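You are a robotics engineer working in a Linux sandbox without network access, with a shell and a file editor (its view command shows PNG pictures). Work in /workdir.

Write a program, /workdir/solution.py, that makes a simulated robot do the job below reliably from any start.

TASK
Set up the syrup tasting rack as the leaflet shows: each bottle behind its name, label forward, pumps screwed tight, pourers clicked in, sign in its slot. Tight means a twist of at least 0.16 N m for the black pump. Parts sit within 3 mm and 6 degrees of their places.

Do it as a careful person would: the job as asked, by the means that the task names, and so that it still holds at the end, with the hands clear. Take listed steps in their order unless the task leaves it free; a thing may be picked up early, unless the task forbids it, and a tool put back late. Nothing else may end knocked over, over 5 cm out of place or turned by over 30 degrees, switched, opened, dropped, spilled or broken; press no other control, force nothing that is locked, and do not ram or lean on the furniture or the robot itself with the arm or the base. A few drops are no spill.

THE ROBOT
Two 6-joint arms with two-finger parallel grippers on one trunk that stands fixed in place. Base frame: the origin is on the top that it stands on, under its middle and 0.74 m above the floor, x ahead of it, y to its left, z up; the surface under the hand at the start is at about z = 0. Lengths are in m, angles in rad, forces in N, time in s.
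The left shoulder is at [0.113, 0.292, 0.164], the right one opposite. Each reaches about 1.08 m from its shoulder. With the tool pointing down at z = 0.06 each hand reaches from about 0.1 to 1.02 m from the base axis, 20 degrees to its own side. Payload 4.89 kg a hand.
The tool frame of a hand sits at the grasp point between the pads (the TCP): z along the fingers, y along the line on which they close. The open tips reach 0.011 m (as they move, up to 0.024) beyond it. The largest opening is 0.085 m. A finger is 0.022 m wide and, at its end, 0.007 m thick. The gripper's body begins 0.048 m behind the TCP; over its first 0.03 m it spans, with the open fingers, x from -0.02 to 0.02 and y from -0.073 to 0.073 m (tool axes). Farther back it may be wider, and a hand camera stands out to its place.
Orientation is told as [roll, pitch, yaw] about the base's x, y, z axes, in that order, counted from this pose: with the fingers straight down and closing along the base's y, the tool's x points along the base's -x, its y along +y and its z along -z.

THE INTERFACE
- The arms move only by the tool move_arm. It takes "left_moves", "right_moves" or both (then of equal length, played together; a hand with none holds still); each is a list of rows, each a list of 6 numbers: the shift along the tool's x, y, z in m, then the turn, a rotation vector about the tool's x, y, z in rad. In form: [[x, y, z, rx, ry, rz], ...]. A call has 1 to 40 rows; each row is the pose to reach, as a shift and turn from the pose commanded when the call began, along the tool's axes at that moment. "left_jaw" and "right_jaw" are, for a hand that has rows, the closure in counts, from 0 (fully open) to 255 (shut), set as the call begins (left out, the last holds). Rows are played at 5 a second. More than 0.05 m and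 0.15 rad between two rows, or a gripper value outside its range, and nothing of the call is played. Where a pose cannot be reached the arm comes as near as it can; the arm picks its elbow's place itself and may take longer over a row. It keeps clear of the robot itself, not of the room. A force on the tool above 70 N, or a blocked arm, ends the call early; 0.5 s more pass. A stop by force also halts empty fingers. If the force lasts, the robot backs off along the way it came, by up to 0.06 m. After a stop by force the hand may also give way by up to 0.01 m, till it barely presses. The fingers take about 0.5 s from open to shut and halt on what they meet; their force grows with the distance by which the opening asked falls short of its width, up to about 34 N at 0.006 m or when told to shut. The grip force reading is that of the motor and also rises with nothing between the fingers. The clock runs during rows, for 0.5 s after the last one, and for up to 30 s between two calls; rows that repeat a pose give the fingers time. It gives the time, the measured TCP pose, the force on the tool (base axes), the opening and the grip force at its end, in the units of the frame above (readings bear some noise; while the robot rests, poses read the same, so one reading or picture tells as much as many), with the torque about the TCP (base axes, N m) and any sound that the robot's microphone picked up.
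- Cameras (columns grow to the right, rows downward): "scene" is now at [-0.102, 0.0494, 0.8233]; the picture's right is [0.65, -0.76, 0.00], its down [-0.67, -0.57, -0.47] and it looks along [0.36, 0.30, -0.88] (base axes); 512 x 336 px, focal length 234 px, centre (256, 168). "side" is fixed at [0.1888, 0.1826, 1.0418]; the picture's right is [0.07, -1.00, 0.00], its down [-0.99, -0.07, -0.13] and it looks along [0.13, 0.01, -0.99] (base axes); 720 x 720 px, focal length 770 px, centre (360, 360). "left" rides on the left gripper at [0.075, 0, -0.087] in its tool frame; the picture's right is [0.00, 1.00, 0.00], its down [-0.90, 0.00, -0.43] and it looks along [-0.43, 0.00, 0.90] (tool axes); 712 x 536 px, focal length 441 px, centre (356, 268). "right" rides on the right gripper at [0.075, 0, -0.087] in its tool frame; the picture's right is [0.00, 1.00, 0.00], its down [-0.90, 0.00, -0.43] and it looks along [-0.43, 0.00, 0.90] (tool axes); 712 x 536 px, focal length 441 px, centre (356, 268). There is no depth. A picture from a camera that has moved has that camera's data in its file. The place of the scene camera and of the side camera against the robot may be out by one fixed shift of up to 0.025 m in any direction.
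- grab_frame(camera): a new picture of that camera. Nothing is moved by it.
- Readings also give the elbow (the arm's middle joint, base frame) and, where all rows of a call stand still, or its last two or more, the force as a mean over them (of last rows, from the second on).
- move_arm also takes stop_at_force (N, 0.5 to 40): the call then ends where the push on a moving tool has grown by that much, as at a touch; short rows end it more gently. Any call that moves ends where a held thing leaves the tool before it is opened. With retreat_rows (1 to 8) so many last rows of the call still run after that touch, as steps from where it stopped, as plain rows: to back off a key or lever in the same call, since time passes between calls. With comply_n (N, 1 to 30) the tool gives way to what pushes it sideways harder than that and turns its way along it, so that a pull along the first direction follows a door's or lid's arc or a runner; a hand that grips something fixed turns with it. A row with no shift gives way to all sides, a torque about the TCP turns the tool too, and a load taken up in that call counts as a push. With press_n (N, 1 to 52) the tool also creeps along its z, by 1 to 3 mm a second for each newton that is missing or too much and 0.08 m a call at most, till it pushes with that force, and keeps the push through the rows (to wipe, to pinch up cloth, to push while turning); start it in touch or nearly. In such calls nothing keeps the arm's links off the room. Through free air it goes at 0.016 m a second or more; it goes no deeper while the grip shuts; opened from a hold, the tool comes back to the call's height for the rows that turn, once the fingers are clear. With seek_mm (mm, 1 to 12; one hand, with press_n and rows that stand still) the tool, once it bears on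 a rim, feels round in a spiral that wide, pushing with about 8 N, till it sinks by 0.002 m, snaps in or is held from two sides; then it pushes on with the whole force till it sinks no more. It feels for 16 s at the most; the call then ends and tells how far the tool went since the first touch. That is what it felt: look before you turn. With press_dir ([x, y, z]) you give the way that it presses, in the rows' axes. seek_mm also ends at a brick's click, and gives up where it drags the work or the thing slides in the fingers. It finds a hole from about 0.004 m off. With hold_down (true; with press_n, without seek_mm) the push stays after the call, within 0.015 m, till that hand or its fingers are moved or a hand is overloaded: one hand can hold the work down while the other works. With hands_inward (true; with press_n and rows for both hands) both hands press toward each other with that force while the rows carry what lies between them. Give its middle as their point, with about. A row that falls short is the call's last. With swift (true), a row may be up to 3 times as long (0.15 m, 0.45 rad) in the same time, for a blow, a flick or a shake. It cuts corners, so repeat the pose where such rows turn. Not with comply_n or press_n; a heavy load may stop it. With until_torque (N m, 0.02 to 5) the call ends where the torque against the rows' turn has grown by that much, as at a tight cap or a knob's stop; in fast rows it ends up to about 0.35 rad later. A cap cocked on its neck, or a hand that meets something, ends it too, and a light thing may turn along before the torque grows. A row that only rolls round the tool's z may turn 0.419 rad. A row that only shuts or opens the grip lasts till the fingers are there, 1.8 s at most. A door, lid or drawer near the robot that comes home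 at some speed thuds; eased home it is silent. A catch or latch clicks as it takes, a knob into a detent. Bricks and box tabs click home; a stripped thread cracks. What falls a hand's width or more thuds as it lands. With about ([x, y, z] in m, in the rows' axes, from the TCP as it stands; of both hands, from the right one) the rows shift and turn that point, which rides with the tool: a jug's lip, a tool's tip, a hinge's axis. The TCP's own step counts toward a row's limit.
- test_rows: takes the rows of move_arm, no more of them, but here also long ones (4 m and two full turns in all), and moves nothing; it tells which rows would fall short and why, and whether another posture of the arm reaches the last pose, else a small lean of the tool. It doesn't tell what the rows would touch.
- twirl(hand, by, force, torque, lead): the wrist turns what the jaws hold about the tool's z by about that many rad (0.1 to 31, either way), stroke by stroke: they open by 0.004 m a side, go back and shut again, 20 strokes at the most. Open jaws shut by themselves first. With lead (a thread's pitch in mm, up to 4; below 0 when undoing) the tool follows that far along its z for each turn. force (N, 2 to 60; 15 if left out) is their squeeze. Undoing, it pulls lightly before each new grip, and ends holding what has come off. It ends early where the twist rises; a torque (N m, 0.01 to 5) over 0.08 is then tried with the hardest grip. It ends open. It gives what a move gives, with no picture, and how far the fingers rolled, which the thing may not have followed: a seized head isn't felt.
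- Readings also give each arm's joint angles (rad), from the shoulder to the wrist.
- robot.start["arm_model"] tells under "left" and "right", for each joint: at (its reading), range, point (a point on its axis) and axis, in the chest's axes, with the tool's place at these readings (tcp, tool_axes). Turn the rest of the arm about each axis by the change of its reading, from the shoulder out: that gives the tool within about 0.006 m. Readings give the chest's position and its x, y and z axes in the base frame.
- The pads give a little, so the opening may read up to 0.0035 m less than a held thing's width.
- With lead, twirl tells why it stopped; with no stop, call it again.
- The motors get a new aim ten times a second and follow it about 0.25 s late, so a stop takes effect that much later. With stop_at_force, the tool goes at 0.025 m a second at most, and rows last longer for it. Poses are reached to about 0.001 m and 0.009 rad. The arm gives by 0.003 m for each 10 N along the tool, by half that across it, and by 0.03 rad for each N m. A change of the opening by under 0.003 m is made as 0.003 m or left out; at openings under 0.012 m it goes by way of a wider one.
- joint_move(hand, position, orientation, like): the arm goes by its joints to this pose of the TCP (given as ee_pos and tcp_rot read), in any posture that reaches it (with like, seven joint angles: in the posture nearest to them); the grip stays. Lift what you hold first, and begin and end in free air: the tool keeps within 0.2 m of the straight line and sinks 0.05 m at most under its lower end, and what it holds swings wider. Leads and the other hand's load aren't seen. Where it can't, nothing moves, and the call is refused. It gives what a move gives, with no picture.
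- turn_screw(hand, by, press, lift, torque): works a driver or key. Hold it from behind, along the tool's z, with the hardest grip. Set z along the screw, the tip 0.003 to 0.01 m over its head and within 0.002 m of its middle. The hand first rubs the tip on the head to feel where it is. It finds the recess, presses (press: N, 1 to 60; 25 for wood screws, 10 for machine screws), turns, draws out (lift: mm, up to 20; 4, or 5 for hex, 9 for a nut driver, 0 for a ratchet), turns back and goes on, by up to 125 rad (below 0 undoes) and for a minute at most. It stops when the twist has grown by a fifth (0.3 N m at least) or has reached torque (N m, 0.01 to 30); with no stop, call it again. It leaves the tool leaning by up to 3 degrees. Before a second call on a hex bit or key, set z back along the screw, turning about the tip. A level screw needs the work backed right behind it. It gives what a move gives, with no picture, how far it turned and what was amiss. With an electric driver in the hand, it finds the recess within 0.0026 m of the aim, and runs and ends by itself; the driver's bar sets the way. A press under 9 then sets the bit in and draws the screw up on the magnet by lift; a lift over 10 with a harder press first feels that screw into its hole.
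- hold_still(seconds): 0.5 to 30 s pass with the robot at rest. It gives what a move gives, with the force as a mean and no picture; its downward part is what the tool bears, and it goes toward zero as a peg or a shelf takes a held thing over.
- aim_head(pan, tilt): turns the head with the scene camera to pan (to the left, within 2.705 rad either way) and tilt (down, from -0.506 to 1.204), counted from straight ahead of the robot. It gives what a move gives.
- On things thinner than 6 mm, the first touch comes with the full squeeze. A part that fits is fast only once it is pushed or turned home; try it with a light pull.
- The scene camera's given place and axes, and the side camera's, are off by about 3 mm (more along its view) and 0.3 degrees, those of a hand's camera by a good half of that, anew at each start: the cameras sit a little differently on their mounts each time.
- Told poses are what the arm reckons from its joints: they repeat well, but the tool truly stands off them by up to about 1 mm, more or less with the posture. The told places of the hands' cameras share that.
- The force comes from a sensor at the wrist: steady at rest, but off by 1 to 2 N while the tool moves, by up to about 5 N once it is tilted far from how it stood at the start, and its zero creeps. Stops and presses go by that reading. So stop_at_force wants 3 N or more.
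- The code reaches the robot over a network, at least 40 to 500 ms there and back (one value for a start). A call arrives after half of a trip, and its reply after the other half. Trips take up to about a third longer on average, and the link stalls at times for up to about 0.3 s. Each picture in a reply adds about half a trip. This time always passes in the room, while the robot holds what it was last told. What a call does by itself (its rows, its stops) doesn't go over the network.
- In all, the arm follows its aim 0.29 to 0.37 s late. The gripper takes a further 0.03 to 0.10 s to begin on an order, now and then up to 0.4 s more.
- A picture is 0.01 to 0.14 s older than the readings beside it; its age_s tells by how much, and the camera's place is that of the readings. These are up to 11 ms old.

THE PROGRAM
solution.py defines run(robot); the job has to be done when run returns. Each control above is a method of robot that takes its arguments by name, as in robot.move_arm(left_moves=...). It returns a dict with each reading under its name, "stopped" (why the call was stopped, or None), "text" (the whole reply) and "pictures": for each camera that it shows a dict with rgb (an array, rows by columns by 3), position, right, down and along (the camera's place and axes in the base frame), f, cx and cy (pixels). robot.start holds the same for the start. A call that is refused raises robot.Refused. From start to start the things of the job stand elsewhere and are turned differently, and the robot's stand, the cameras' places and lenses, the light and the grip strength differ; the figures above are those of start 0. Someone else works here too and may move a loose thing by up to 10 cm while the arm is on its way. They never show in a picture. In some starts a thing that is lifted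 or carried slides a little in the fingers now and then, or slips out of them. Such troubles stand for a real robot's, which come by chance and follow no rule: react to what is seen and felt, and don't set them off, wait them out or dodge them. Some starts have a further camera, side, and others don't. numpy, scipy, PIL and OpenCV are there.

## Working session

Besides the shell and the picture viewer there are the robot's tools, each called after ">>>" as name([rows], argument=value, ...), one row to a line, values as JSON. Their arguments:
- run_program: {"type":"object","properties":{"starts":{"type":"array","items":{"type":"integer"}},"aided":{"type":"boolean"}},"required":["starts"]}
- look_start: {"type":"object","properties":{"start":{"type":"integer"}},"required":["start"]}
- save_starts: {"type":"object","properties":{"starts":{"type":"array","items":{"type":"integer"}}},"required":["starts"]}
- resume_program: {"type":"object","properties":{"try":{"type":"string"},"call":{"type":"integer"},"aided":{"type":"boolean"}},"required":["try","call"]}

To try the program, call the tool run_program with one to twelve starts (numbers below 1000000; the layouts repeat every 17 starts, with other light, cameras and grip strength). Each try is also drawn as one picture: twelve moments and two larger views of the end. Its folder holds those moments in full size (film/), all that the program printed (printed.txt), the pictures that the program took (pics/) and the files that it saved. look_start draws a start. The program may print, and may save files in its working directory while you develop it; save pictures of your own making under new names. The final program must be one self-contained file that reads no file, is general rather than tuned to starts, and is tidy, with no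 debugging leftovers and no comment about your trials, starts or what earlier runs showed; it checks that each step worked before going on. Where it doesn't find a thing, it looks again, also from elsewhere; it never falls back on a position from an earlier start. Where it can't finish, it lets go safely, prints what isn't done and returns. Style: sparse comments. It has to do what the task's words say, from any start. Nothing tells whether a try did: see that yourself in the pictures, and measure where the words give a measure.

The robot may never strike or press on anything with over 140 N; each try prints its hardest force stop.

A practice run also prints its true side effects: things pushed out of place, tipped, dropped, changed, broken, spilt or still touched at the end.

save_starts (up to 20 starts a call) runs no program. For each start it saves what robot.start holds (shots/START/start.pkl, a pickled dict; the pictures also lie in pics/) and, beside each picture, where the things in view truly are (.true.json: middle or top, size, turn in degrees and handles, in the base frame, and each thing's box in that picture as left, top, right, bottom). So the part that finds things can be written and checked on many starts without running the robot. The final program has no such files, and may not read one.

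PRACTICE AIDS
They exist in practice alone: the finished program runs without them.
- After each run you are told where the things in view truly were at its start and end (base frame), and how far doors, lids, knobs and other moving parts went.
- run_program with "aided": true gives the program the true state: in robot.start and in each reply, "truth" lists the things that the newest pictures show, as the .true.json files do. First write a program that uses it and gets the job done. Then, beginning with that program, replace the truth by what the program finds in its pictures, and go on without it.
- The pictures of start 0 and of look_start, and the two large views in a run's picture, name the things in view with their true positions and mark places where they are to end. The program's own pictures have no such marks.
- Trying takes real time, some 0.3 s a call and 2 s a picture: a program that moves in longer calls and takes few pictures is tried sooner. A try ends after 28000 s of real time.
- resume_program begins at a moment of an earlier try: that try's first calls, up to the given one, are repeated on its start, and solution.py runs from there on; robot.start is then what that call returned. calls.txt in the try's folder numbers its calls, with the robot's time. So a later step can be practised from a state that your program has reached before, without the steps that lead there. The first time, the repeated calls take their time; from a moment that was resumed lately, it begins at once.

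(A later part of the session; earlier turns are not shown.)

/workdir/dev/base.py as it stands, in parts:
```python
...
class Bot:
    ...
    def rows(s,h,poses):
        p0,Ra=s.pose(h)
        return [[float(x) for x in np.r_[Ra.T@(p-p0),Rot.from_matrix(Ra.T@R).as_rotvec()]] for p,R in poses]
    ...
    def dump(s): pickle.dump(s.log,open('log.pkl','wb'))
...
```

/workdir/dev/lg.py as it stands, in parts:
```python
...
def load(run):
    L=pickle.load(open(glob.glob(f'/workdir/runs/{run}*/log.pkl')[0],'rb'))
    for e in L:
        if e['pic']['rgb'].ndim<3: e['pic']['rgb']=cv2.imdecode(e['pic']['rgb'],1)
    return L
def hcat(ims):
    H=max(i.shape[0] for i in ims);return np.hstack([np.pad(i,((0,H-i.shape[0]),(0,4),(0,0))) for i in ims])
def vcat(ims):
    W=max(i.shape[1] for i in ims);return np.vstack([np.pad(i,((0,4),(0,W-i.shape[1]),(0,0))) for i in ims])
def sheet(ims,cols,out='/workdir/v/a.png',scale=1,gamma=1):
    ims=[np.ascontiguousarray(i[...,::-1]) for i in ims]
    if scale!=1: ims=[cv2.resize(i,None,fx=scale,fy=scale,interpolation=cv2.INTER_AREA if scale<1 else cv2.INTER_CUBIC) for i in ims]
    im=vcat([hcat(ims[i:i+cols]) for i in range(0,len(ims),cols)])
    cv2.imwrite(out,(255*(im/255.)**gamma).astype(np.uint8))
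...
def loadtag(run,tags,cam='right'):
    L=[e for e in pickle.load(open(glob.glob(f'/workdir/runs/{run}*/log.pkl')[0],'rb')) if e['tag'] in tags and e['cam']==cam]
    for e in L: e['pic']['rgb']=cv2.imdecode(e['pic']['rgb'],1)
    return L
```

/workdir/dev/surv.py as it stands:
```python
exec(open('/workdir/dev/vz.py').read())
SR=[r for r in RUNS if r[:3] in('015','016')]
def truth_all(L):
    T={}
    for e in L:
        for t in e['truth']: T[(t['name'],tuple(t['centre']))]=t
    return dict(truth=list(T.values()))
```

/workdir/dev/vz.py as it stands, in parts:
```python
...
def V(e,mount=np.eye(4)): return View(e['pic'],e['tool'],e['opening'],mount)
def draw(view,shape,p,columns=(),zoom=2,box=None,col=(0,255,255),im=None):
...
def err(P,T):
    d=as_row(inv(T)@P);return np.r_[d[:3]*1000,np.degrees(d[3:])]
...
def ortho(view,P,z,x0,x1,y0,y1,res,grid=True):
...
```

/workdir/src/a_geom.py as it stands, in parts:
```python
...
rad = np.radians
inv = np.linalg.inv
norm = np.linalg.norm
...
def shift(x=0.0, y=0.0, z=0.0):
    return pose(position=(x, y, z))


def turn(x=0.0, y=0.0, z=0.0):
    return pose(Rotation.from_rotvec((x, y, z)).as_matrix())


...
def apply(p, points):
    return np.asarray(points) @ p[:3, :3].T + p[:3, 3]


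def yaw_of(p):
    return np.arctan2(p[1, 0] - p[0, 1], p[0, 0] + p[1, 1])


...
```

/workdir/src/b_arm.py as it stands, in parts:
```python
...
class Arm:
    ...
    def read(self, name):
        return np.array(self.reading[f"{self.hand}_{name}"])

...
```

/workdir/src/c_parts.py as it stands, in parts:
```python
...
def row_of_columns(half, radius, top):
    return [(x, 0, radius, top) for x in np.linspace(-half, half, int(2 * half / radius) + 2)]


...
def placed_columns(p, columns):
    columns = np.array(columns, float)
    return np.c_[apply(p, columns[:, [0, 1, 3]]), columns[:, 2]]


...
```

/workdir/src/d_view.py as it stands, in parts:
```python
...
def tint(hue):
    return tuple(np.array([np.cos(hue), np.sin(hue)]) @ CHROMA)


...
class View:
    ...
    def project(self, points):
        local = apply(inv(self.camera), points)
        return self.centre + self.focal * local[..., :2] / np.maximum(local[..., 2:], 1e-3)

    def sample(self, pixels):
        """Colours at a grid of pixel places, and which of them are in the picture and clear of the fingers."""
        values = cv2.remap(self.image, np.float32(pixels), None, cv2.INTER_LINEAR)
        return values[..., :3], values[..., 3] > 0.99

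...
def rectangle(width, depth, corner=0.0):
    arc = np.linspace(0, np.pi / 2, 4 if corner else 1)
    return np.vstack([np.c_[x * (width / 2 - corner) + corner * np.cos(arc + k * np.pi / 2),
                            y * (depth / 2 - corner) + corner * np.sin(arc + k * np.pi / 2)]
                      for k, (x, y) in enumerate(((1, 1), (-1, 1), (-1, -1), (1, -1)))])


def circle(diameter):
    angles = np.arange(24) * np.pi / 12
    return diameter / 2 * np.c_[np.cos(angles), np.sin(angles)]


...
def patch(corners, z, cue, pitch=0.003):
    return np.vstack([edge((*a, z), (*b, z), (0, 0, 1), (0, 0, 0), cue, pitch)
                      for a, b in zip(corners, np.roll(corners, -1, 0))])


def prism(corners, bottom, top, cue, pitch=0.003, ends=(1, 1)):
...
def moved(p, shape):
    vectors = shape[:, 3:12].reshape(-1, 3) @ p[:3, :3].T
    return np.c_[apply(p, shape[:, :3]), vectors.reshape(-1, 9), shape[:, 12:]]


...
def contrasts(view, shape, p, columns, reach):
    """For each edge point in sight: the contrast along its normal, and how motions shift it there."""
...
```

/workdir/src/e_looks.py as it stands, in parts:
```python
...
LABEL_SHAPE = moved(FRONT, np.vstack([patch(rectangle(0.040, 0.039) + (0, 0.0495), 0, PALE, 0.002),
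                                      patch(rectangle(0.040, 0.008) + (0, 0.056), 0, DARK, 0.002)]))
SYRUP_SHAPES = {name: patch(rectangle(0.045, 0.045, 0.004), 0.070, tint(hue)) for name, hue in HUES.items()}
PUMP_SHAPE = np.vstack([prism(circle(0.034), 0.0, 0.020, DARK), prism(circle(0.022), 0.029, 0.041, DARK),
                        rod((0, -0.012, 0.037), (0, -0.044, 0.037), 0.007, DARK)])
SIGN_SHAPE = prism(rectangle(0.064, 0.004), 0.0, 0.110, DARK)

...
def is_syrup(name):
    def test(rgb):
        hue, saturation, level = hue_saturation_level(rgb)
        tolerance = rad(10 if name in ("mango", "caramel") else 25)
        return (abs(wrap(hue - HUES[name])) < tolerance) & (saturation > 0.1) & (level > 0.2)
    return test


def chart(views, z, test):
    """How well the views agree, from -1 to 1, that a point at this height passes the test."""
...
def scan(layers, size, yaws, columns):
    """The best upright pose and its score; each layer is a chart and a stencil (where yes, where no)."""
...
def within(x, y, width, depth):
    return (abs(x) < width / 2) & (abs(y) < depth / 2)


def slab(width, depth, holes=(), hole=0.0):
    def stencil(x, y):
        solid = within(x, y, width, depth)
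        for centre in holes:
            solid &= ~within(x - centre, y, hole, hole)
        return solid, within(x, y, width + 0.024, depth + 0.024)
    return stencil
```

```bash
cd /workdir && cat >> dev/surv.py <<'E'
MOUNT=(.002,.002,.003,.004,.004,.004)
def calib(r):
    f=f'/workdir/cache/{r}.pkl'
    if not os.path.exists(f):
        views=[V(e) for e in loadtag(r,['survey'])]
        R,s=scan([(chart(views,.04,is_wood),slab(.44,.08,POCKETS,.052))],.48,rad(np.arange(0,360,3)),[])
        R,q,m=fit(views,RACK_SHAPE,R,(.003,.003,0,0,0,.02))
        R,q,m=fit(views,RACK_SHAPE,R,(.001,.001,0,0,0,.003),mount_spread=MOUNT)
        pickle.dump((R,m),open(f,'wb'))
    return pickle.load(open(f,'rb'))
def e3(P,T,mod=360):
    d=err(P,T);return np.array([d[0],d[1],(np.degrees(yaw_of(P)-yaw_of(T))+mod/2)%mod-mod/2])
E
cat > /tmp/a.py <<'E'
exec(open('/workdir/dev/surv.py').read())
FL=(.003,.003,0,0,0,.06)
for r in SR:
    L=loadtag(r,['survey']);T=truth_all(L);R,m=calib(r);views=[V(e,m) for e in L];t0=time.time()
    cols=placed_columns(R,RACK_COLUMNS);out=[]
    S,s=scan([(chart(views,.103,is_wood),slab(.194,.04,(-.068,0,.068),.036)),(chart(views,.14,is_black),lambda x,y:((np.abs(np.abs(np.abs(x)-.034)-.034)<.01)&(abs(y)<.01),within(x,y,.2,.06)))],.23,rad(np.arange(0,180,4)),cols)
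    S,q,_=fit(views,STAND_SHAPE,S,FL);out+=['S %.2f %.2f'%(s,q),e3(S,tp(T,'stand')[0],180)]
    cols=np.vstack([cols,placed_columns(S,STAND_COLUMNS)])
    w=chart(views,.025,is_wood)
    B,s=scan([(w,slab(.12,.044,(-.033,.033),.026))],.16,rad(np.arange(0,180,5)),cols)
    B,q,_=fit(views,BLOCK_SHAPE,B,FL);out+=['B %.2f %.2f'%(s,q),e3(B,tp(T,'block')[0],180)]
    cols=np.vstack([cols,placed_columns(B,row_of_columns(.04,.024,.025))])
    G,s=scan([(chart(views,.015,is_wood),slab(.08,.045))],.12,rad(np.arange(0,180,6)),cols)
    G,q,_=fit(views,np.vstack([REST_SHAPE,moved(shift(z=.006),SIGN_SHAPE)]),G,FL);out+=['G %.2f %.2f'%(s,q),e3(G,tp(T,'sign rest')[0],180)]
    cols=np.vstack([cols,placed_columns(G,row_of_columns(.02,.026,.025))])
    print(r,*out,'%.1f'%(time.time()-t0));out=[]
    for f in FLAVOURS:
        P,s=scan([(chart(views,.07,is_syrup(f)),slab(.045,.045))],.09,rad(np.arange(0,90,10)),cols)
        P,q,_=fit(views,SYRUP_SHAPES[f],P,(.003,.003,0,0,0,.3));out+=['%.2f %.2f'%(s,q),e3(P,tp(T,f)[0],90)]
    print('     ',*out,'%.1f'%(time.time()-t0))
E
python /tmp/a.py
```

```text
015_start55 S 0.67 0.74 [-0.3  0.4 -0.2] B 0.72 0.87 [-0.3  0.2  0.4] G 0.43 0.62 [-0.1 -0.1  0.4] 1.6
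      0.63 0.74 [-0.   0.1  0.4] 0.64 0.68 [ 0.5 -0.1 -0.2] 0.63 0.84 [-0.4  0.3 -0.9] 0.66 0.76 [ 0.1  0.2 -0.7] 0.60 0.62 [-0.3 -0.1  0.1] 2.9
015_start60 S 0.49 0.73 [-1.6  0.2  0.3] B 0.75 0.88 [ 1.4 -0.9 -0.6] G 0.35 0.70 [ 2.  -1.1 -0.8] 1.6
      0.66 0.81 [ 1.  -1.   0.1] 0.73 0.68 [ 1.7  0.7 -0.4] 0.65 0.82 [ 1.8 -0.9  0. ] 0.72 0.72 [ 1.6 -1.8 -0.6] 0.57 0.60 [ 0.9 -1.3 -0.2] 2.9
015_start62 S 0.59 0.72 [-0.6 -0.3 -0.3] B 0.73 0.89 [ 0.9 -0.1 -0.5] G 0.37 0.75 [0.3 0.4 0. ] 1.7
      0.69 0.89 [1.2 0.  0. ] 0.73 0.72 [0.7 0.4 0.5] 0.64 0.80 [ 0.9 -0.5  0. ] 0.65 0.80 [0.7 0.4 0. ] 0.47 0.57 [ 0.8 -0.6 -0.3] 3.1
015_start64 S 0.65 0.69 [-0.4  0.1  0.3] B 0.76 0.86 [-0.1  0.3  0.4] G 0.44 0.75 [ 0.4  0.5 -0.3] 1.6
      0.61 0.74 [ 0.9  0.5 -0.1] 0.78 0.70 [-0.2  0.  -0. ] 0.64 0.77 [0.3 0.5 0.4] 0.61 0.71 [ 0.9  1.1 -1.1] 0.57 0.59 [-0.3 -0.6  0.8] 2.9
016_start101 S 0.67 0.66 [-0.4 -0.8  0.1] B 0.75 0.89 [ 0.9  1.1 -0.1] G 0.46 0.64 [ 0.4  1.5 -0.2] 1.6
      0.67 0.84 [0.6 1.  0.1] 0.71 0.69 [0.9 0.5 0.3] 0.64 0.82 [ 0.9 -0.5  0.4] 0.65 0.76 [1.6 0.6 0.4] 0.52 0.56 [ 1.   0.8 -0.7] 2.9
016_start102 S 0.65 0.69 [ 0.1 -0.7  0. ] B 0.72 0.89 [-0.2  1.2 -0.4] G 0.51 0.73 [-0.1  1.2  0.1] 1.6
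      0.65 0.78 [ 0.3  0.5 -0. ] 0.69 0.73 [0.6 0.2 0. ] 0.61 0.89 [0.3 0.7 0.3] 0.65 0.82 [ 0.3  0.6 -0.5] 0.57 0.31 [17.1  0.4 -0.5] 2.9
016_start103 S 0.51 0.70 [ 0.1  1.1 -0.5] B 0.75 0.88 [-1.4 -1.2 -0.4] G 0.49 0.71 [-1.6 -1.1 -0.1] 1.5
      0.63 0.84 [-0.8  0.5  0.2] 0.76 0.70 [-1.   0.7  0.1] 0.69 0.76 [-0.7 -0.6 -0.1] 0.71 0.72 [-1.3  0.5 -0.4] 0.52 0.52 [-0.2 -0.9 -0. ] 2.8
016_start104 S 0.67 0.71 [-0.5  0.9  0.5] B 0.74 0.85 [ 0.5 -0.   0. ] G 0.40 0.70 [ 0.6 -0.1 -0.1] 1.5
      0.68 0.85 [ 0.1  0.2 -0.1] 0.76 0.73 [ 0.9 -0.6 -0.1] 0.68 0.87 [0.3 0.6 0.3] 0.69 0.82 [ 1.2 -0.5 -0.3] 0.56 0.57 [ 0.6 -0.6  0.2] 2.8
016_start105 S 0.67 0.69 [-0.1 -0.3 -0.4] B 0.74 0.87 [ 0.2  0.8 -0.1] G 0.47 0.68 [-0.4  0.7 -0.2] 1.5
      0.70 0.86 [0.1 0.9 0.4] 0.72 0.71 [-0.6 -0.5  0.2] 0.67 0.79 [ 0.1  0.7 -0.2] 0.74 0.79 [ 0.5  1.2 -0.5] 0.56 0.53 [ 0.4  1.5 -0.2] 2.8
016_start106 S 0.67 0.72 [-0.8  0.4 -0.2] B 0.72 0.85 [ 0.1 -0.3  0.3] G 0.41 0.60 [ 0.7 -0.3  0.2] 1.6
      0.64 0.75 [ 0.5 -0.2  0.6] 0.67 0.67 [ 0.9 -0.3 -0.4] 0.64 0.86 [ 0.2  0.2 -0.8] 0.65 0.74 [ 0.2 -0.2 -0.8] 0.58 0.57 [ 0.1 -0.2  0.1] 2.9
016_start107 S 0.63 0.72 [-0.9  1.1  0.4] B 0.75 0.88 [ 1.  -1.   0.1] G 0.34 0.70 [ 0.9 -0.4 -0.5] 1.5
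      0.63 0.80 [0.6 1.  0.5] 0.78 0.75 [ 1.3 -1.2  0.3] 0.67 0.75 [ 0.9 -0.5 -0.3] 0.75 0.74 [ 0.9 -0.7  0.2] 0.61 0.62 [ 0.8 -0.6 -0.6] 2.8
016_start108 S 0.66 0.65 [-0.5  0.1  0.1] B 0.74 0.88 [ 0.9 -0.6  0.4] G 0.41 0.71 [1.1 0.2 0.3] 1.5
      0.65 0.82 [ 1.3 -0.1  0.3] 0.77 0.68 [ 1.1 -0.4 -0.3] 0.64 0.71 [ 1.3 -0.4  0. ] 0.66 0.68 [ 1.7  0.4 -0.2] 0.46 0.47 [ 0.8 -0.5 -0.2] 2.8
016_start109 S 0.65 0.76 [-0.6 -0.2  0. ] B 0.73 0.89 [ 0.6 -0.   0.5] G 0.47 0.67 [ 0.1  0.5 -0.3] 1.6
      0.66 0.82 [0.9 0.4 0.1] 0.63 0.70 [ 0.4 -0.2 -0.4] 0.65 0.82 [0.7 0.3 0.2] 0.71 0.73 [ 1.  -0.1  0.1] 0.45 0.02 [ 190.  -432.1  -24.1] 2.8
016_start110 S 0.66 0.71 [ 0.3 -0.1 -0.2] B 0.75 0.86 [-0.5 -0.3 -0.5] G 0.37 0.64 [ 0.1 -0.3 -0.9] 1.5
      0.63 0.78 [ 0.3 -0.  -0.3] 0.74 0.67 [ 0.1 -0.2  0.1] 0.62 0.81 [ 0.   0.1 -0. ] 0.61 0.74 [ 0.4  0.6 -0.2] 0.51 0.49 [-0.4  0.3 -0.2] 2.8
016_start55 S 0.67 0.73 [-0.4  0.3 -0.2] B 0.72 0.87 [-0.3  0.4  0.4] G 0.43 0.62 [-0.1 -0.   0.3] 1.6
      0.64 0.75 [0.2 0.3 0.5] 0.63 0.67 [ 0.6  0.  -0.2] 0.63 0.84 [-0.4  0.4 -0.8] 0.66 0.76 [ 0.6  0.5 -0.6] 0.59 0.62 [-0.1  0.   0. ] 2.9
016_start64 S 0.65 0.69 [-0.4  0.   0.2] B 0.76 0.86 [-0.2  0.5  0.4] G 0.44 0.75 [ 0.3  0.6 -0.3] 1.5
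      0.61 0.75 [ 1.   0.6 -0.2] 0.78 0.70 [-0.1  0.2 -0. ] 0.64 0.77 [0.5 0.6 0.1] 0.62 0.71 [ 0.9  1.2 -1.2] 0.57 0.61 [-0.1 -0.7  0.8] 2.8
```

```bash
cd /workdir && cat > /tmp/a.py <<'E'
exec(open('/workdir/dev/surv.py').read())
ims=[];rows=[]
for r in ('016_start102','016_start109','016_start108'):
    L=loadtag(r,['survey']);T=truth_all(L);R,m=calib(r);views=[V(e,m) for e in L]
    c=chart(views,.07,is_syrup('caramel'));P=tp(T,'caramel')[0]
    im=np.dstack([((c+1)*127).astype(np.uint8)]*3).copy();cv2.circle(im,tuple(((P[:2,3]-TABLE[0,0])/CELL).astype(int).tolist()),18,(255,0,0))
    row=[im[::-1]]
    for v in views:
        o=ortho(v,P,.07,-.045,.045,-.045,.045,.0005,False)
        X,Y=np.meshgrid(np.arange(-.045,.045,.0005),np.arange(.045,-.045,-.0005));rgb,ok=v.sample(v.project(apply(P,np.dstack([X,Y,0*X+.07]))))
        row.append(vcat([o,np.dstack([is_syrup('caramel')(rgb)*255]*3).astype(np.uint8)]))
    rows.append(hcat(row))
sheet(rows,1)
E
python /tmp/a.py
```

```text
(no output)
```

View /workdir/v/a.png

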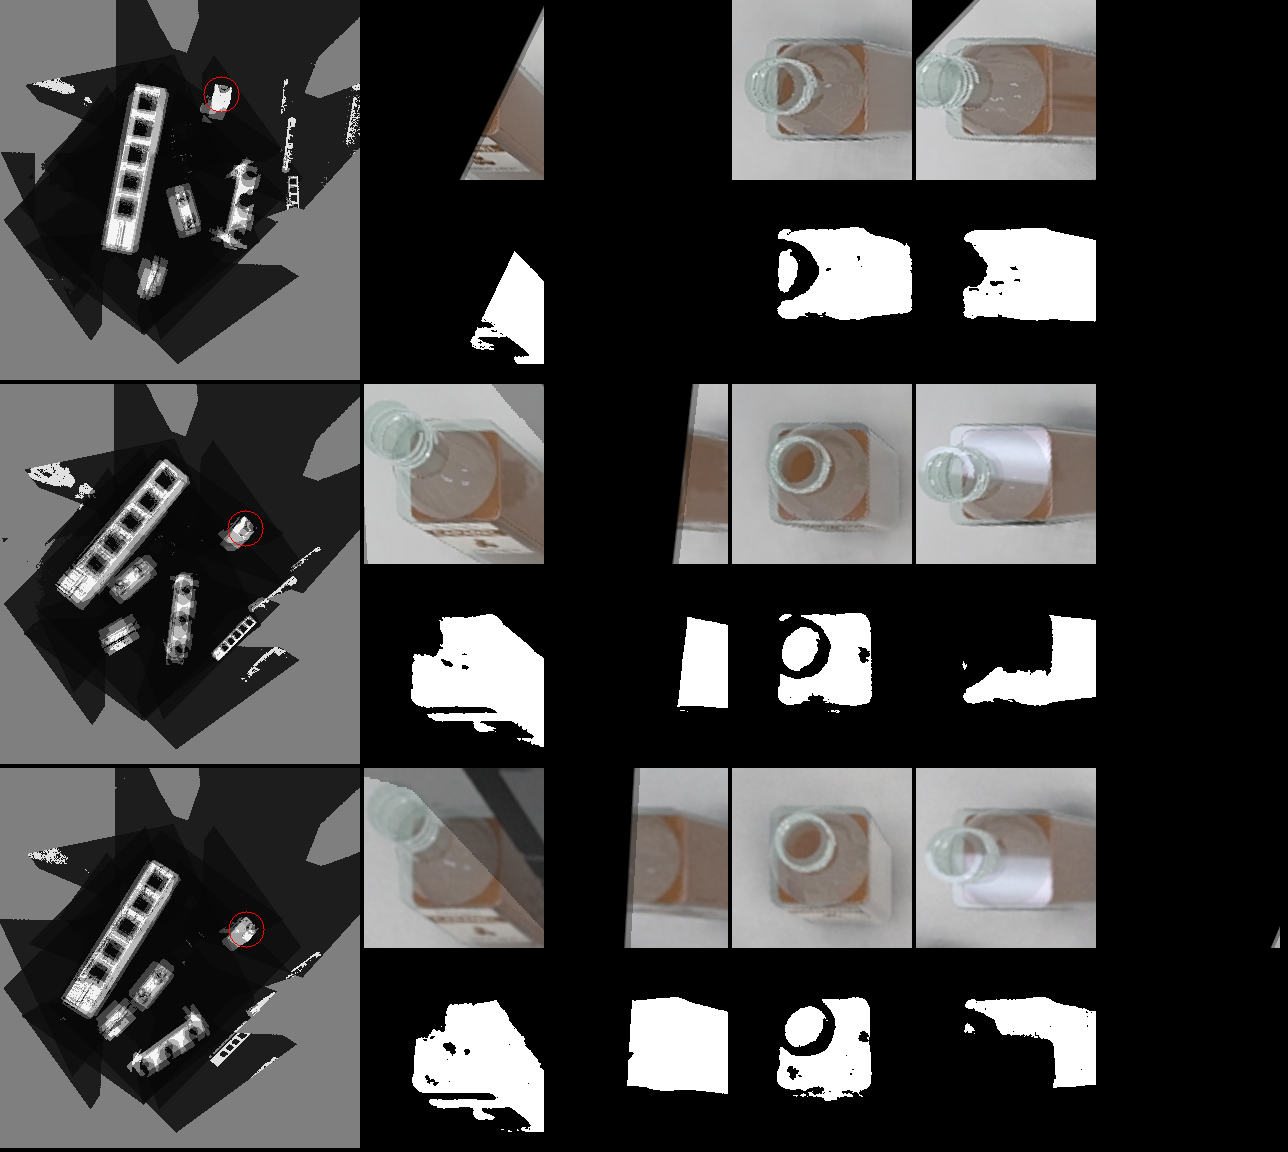

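```bash
cd /workdir && cat > /tmp/a.py <<'E'
exec(open('/workdir/dev/surv.py').read())
def side(view,P,y0,y1,z0,z1,res=.0002):
    return ortho(view,P@turn(z=np.pi/2)@turn(x=np.pi/2),0,y0,y1,z0,z1,res)
ims=[];im2=[]
for r in ('015_start62','015_start60','015_start64'):
    R,m=calib(r);L=load(r)
    for name,lst,box in(('steel',ims,(-.03,.02,-.005,.065)),('black pump',im2,(-.055,.025,-.005,.05))):
        c=[]
        for e in L:
            v=V(e,m)
            for P in tp(e,name):
                d=apply(inv(P),v.camera[:3,3]);uv=v.project(apply(P,[(0,0,0),(0,-.02,.05)]))
                if v.sample(uv[None])[1].all() and abs(d[1])<abs(d[0])*.6: c.append((abs(d[0])/norm(d)**2,v,P))
        c.sort(key=lambda a:-a[0])
        for s,v,P in c[:2]: lst.append(side(v,P,*box))
sheet([hcat(ims),hcat(im2[:4])],1)
E
python /tmp/a.py
```

```text
(no output)
```

View /workdir/v/a.png

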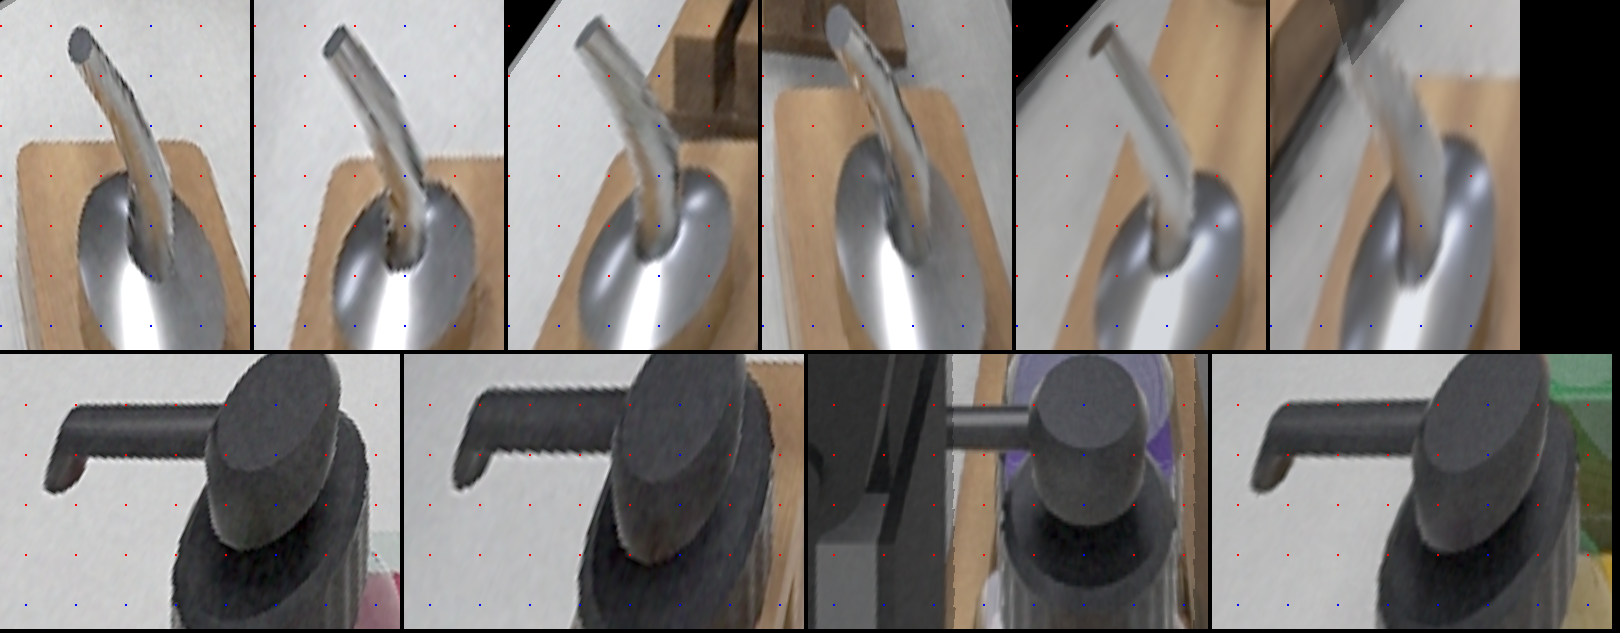

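```bash
cd /workdir && python - <<'E'
s=open('src/e_looks.py').read()
s=s.replace('''rod((0, -0.012, 0.037), (0, -0.044, 0.037), 0.007, DARK)])
''','''rod((0, -0.012, 0.036), (0, -0.042, 0.036), 0.0068, DARK)])
SPOUT = ((0, 0, 0.017), (0, -0.001, 0.028), (0, -0.0048, 0.040), (0, -0.014, 0.056))
STEEL = (-1.0, 0.0, 0.2)
POURER_SHAPE = np.vstack([prism(circle(0.028), 0.0, 0.011, STEEL)]
                         + [rod(a, b, d, STEEL, 0.001) for a, b, d in zip(SPOUT[1:], SPOUT[2:], (0.007, 0.006))])
''')
open('src/e_looks.py','w').write(s)
E
cat > /tmp/a.py <<'E'
exec(open('/workdir/dev/surv.py').read())
ims=[]
for r in ('015_start62','016_start103'):
    R,m=calib(r);L=loadtag(r,['gripped','over','loose','hover'])
    for name,shape,tag,i in(('steel pourer',POURER_SHAPE,'over',0),('steel pourer',POURER_SHAPE,'gripped',1),('black pump',PUMP_SHAPE,'over',1),('rose',np.vstack([LABEL_SHAPE,SYRUP_SHAPES['rose']]),'over',0),('steel pourer',POURER_SHAPE,'hover',1)):
        e=[e for e in L if e['part']==name and e['tag']==tag][i];v=V(e,m)
        T=min(tp(e,name),key=lambda P:norm(P[:3,3]-e['tool'][:3,3]))
        P,q,_=fit([v],shape,T,(.001,.001,.001,.005,.01,.03));print(name,tag,round(q,2),err(P,T))
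        b={'steel pourer':(60,125,.038),'black pump':(70,125,.03),'rose':(80,125,.07)}[name]
        ims.append(draw(v,shape,P,box=b,zoom=3,col=(255,0,0)))
sheet(ims,5,gamma=.7,scale=.8)
E
python /tmp/a.py
```

```text
steel pourer over 0.81 [ 0.9  0.4  0.4 -0.   0.3 -0.8]
steel pourer gripped 0.78 [ 0.4 -0.3  0.   0.  -0.1 -0.7]
black pump over 0.5 [ 0.4 -0.3 -0.8 -0.   0.2 -1.9]
rose over 0.81 [ 0.8  1.3  0.5  0.  -0.  -0.1]
steel pourer hover 0.78 [-0.2 -0.   0.1  0.  -0.2  0.8]
steel pourer over 0.79 [ 0.5 -0.2  0.4 -0.   0.3 -0.5]
steel pourer gripped 0.76 [-0.4 -0.4 -0.6  0.1  0.4  0.4]
black pump over 0.41 [-0.3 -0.4 -0.9 -0.1  0.2 -2.3]
rose over 0.77 [-1.5  1.2  0.5 -0.  -0.1 -0.7]
steel pourer hover 0.73 [-1.3 -0.4  0.1  0.  -0.1  0.7]
```

View /workdir/v/a.png

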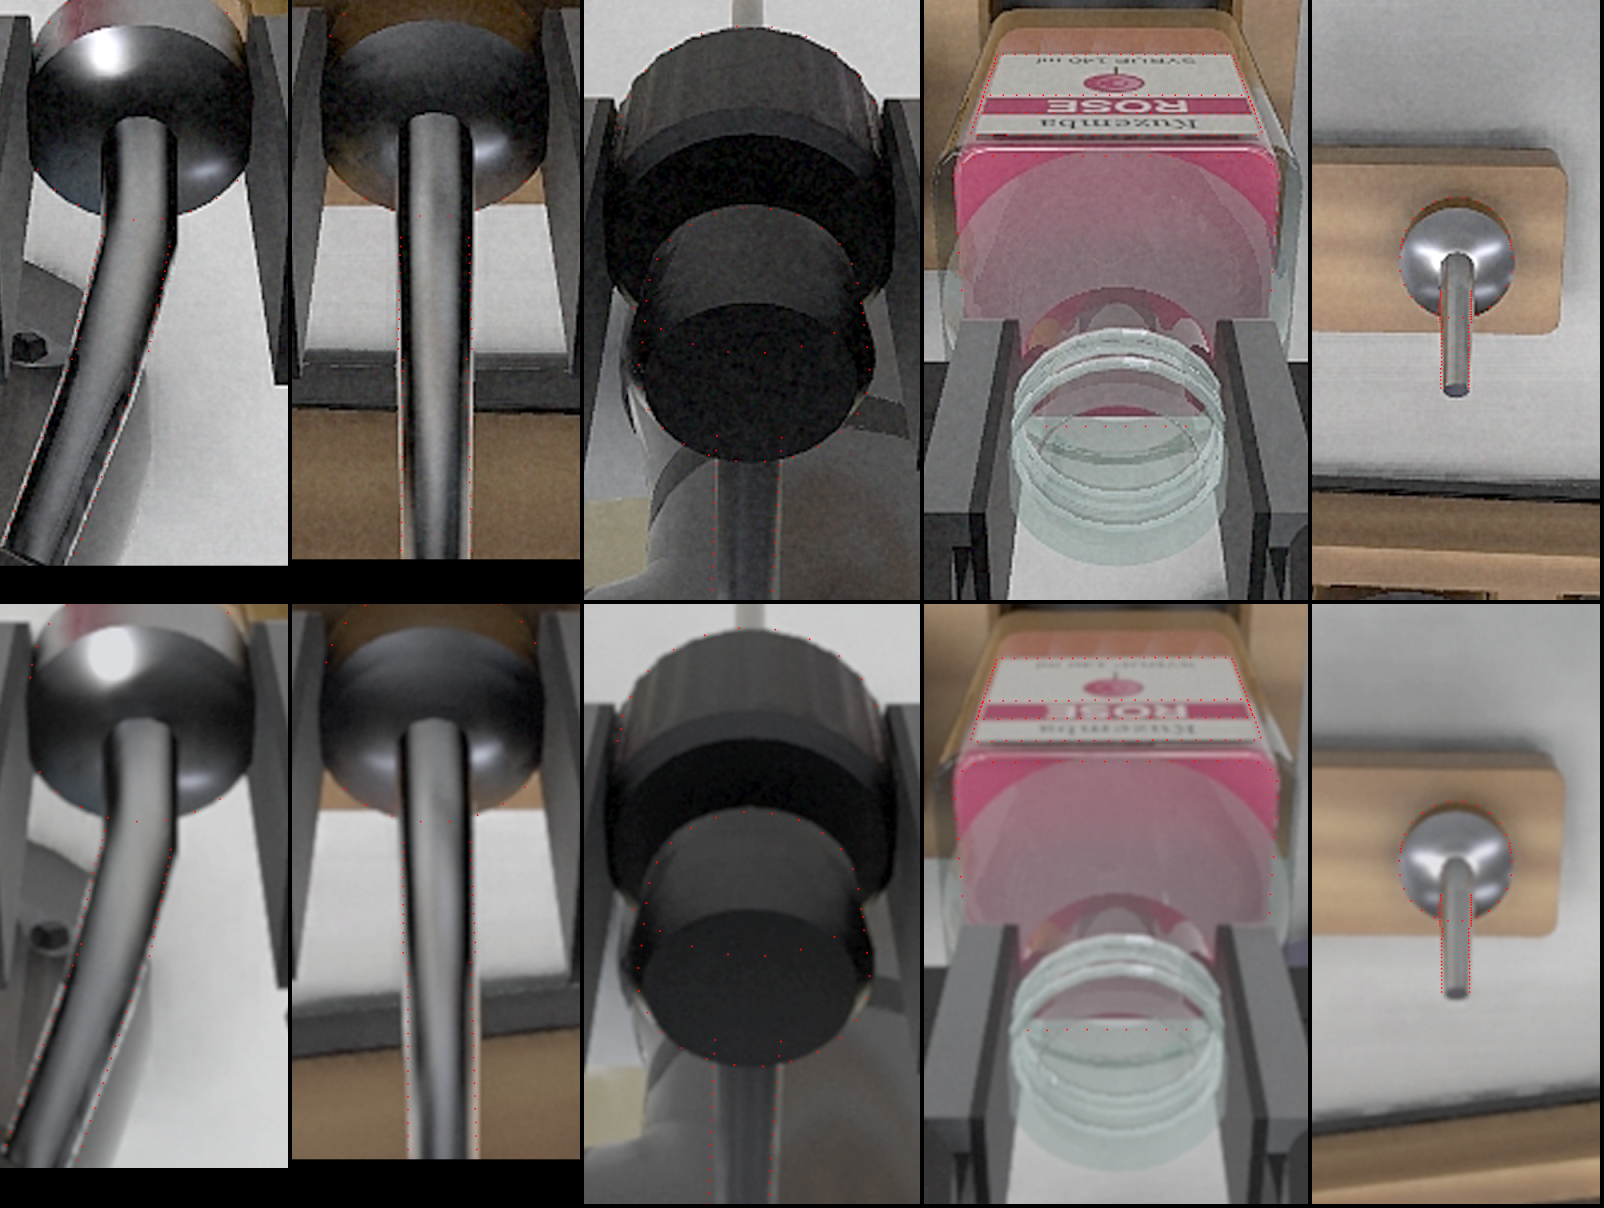

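```bash
cd /workdir && cat >> dev/surv.py <<'E'
def nearest(e,name): 
    c=tp(e,name);return min(c,key=lambda P:norm(P[:3,3]-e['tool'][:3,3])) if c else None
def tune(make,params,items,rounds=4,step=.0002):
    "items: (view,pose,spread,extra,columns)"
    params=dict(params);items=[list(i) for i in items]
    def val(pr):
        cache={};s=0
        for v,P,sp,x,cols in items:
            if x not in cache: cache[x]=make(x,**pr)
            c=contrasts(v,cache[x],P,cols,1)[0]
            s+=np.sqrt(c[:,1]).mean() if len(c) else 0
        return s/len(items)
    for k in range(rounds):
        for it in items: it[1]=fit([it[0]],make(it[3],**params),it[1],it[2],it[4])[0]
        best=val(params)
        for n in params:
            for sgn in(1,-1):
                for j in range(15):
                    t=dict(params);t[n]+=sgn*step;v=val(t)
                    if v>best: best,params=v,t
                    else: break
        print(round(best,4),{n:round(float(v)*1000,1) for n,v in params.items()},flush=True)
    return params
E
cat > /tmp/a.py <<'E'
exec(open('/workdir/dev/surv.py').read())
items=[]
for r in SR[1:15:2]:
    R,m=calib(r);L=loadtag(r,['around','hover'])
    for e in L:
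        if e['part'] in FLAVOURS and e['tool'][2,2]<-.99: items.append((V(e,m),nearest(e,e['part']),(.001,.001,0,0,0,.01),e['part'],()))
items=items[::2]+items[1::6];print(len(items))
def make(f,lz,lw,lc,y,w,top,bot,b1,b0):
    F=shift(y=-y)@turn(x=np.pi/2)
    return np.vstack([patch(rectangle(lw,lw,lc),lz,tint(HUES[f]),.002),moved(F,np.vstack([patch(rectangle(w,top-bot)+(0,(top+bot)/2),0,PALE,.002),patch(rectangle(w,b1-b0)+(0,(b1+b0)/2),0,DARK,.002)]))])
tune(make,dict(lz=.069,lw=.045,lc=.004,y=.0252,w=.04,top=.069,bot=.03,b1=.06,b0=.052),items,5)
E
time python /tmp/a.py
```

```text
48
0.3353 {'lz': 67.8, 'lw': 45.4, 'lc': 4.2, 'y': 25.2, 'w': 41.2, 'top': 68.8, 'bot': 30.0, 'b1': 60.6, 'b0': 52.8}
0.3429 {'lz': 67.2, 'lw': 45.8, 'lc': 4.4, 'y': 25.2, 'w': 41.2, 'top': 68.8, 'bot': 30.0, 'b1': 60.8, 'b0': 53.0}
0.3432 {'lz': 67.0, 'lw': 45.8, 'lc': 4.4, 'y': 25.2, 'w': 41.2, 'top': 68.8, 'bot': 30.0, 'b1': 60.8, 'b0': 53.0}
0.343 {'lz': 67.0, 'lw': 45.8, 'lc': 4.4, 'y': 25.2, 'w': 41.2, 'top': 68.8, 'bot': 30.0, 'b1': 60.8, 'b0': 53.0}
0.343 {'lz': 67.0, 'lw': 45.8, 'lc': 4.4, 'y': 25.2, 'w': 41.2, 'top': 68.8, 'bot': 30.0, 'b1': 60.8, 'b0': 53.0}
real	0m13.079s
user	0m20.232s
sys	0m0.397s
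```

```bash
cd /workdir && cat > /tmp/b.py <<'E'
exec(open('/workdir/dev/surv.py').read())
ip=[];io=[]
for r in SR[1:15]:
    R,m=calib(r);L=loadtag(r,['around','hover','loose'])
    for k,e in enumerate(L):
        if e['part']=='black pump': ip.append((V(e,m),nearest(e,e['part']),(.001,.001,0,0,0,.01),0,())) if (len(ip)+k)%2==0 or e['tag']=='loose' else 0
        if e['part']=='steel pourer': io.append((V(e,m),nearest(e,e['part']),(.001,.001,0,0,0,.001),0,()))
print(len(ip),len(io))
def make(_,d,h,hd,h0,h1,nz,nd):
    return np.vstack([prism(circle(d), 0.0, h, DARK), prism(circle(hd), h0, h1, DARK),rod((0, -0.014, nz), (0, -0.042, nz), nd, DARK)])
tune(make,dict(d=.034,h=.02,hd=.023,h0=.03,h1=.041,nz=.036,nd=.0068),ip[:45],3)
def make(_,d,h,y1,y2,y3,d1,d2):
    return np.vstack([prism(circle(d),0,h,STEEL),rod((0,y1,.028),(0,y2,.04),d1,STEEL,.001),rod((0,y2,.04),(0,y3,.055),d2,STEEL,.001)])
tune(make,dict(d=.028,h=.011,y1=-.001,y2=-.0048,y3=-.0135,d1=.007,d2=.006),io[:50],3)
E
time python /tmp/b.py
```

```text
92 65
0.4063 {'d': 34.0, 'h': 20.0, 'hd': 20.8, 'h0': 29.4, 'h1': 40.8, 'nz': 34.2, 'nd': 6.6}
0.4162 {'d': 34.0, 'h': 19.8, 'hd': 21.0, 'h0': 29.2, 'h1': 40.8, 'nz': 34.6, 'nd': 6.6}
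0.4188 {'d': 34.2, 'h': 19.4, 'hd': 21.0, 'h0': 29.0, 'h1': 40.8, 'nz': 34.6, 'nd': 6.6}
0.3768 {'d': 28.0, 'h': 11.0, 'y1': -0.4, 'y2': -5.0, 'y3': -13.3, 'd1': 7.0, 'd2': 6.0}
0.3774 {'d': 28.0, 'h': 11.0, 'y1': -0.2, 'y2': -5.0, 'y3': -13.3, 'd1': 7.0, 'd2': 6.0}
0.3774 {'d': 28.0, 'h': 11.0, 'y1': -0.2, 'y2': -5.0, 'y3': -13.1, 'd1': 7.0, 'd2': 6.0}
real	0m13.605s
user	0m19.291s
sys	0m0.678s
```

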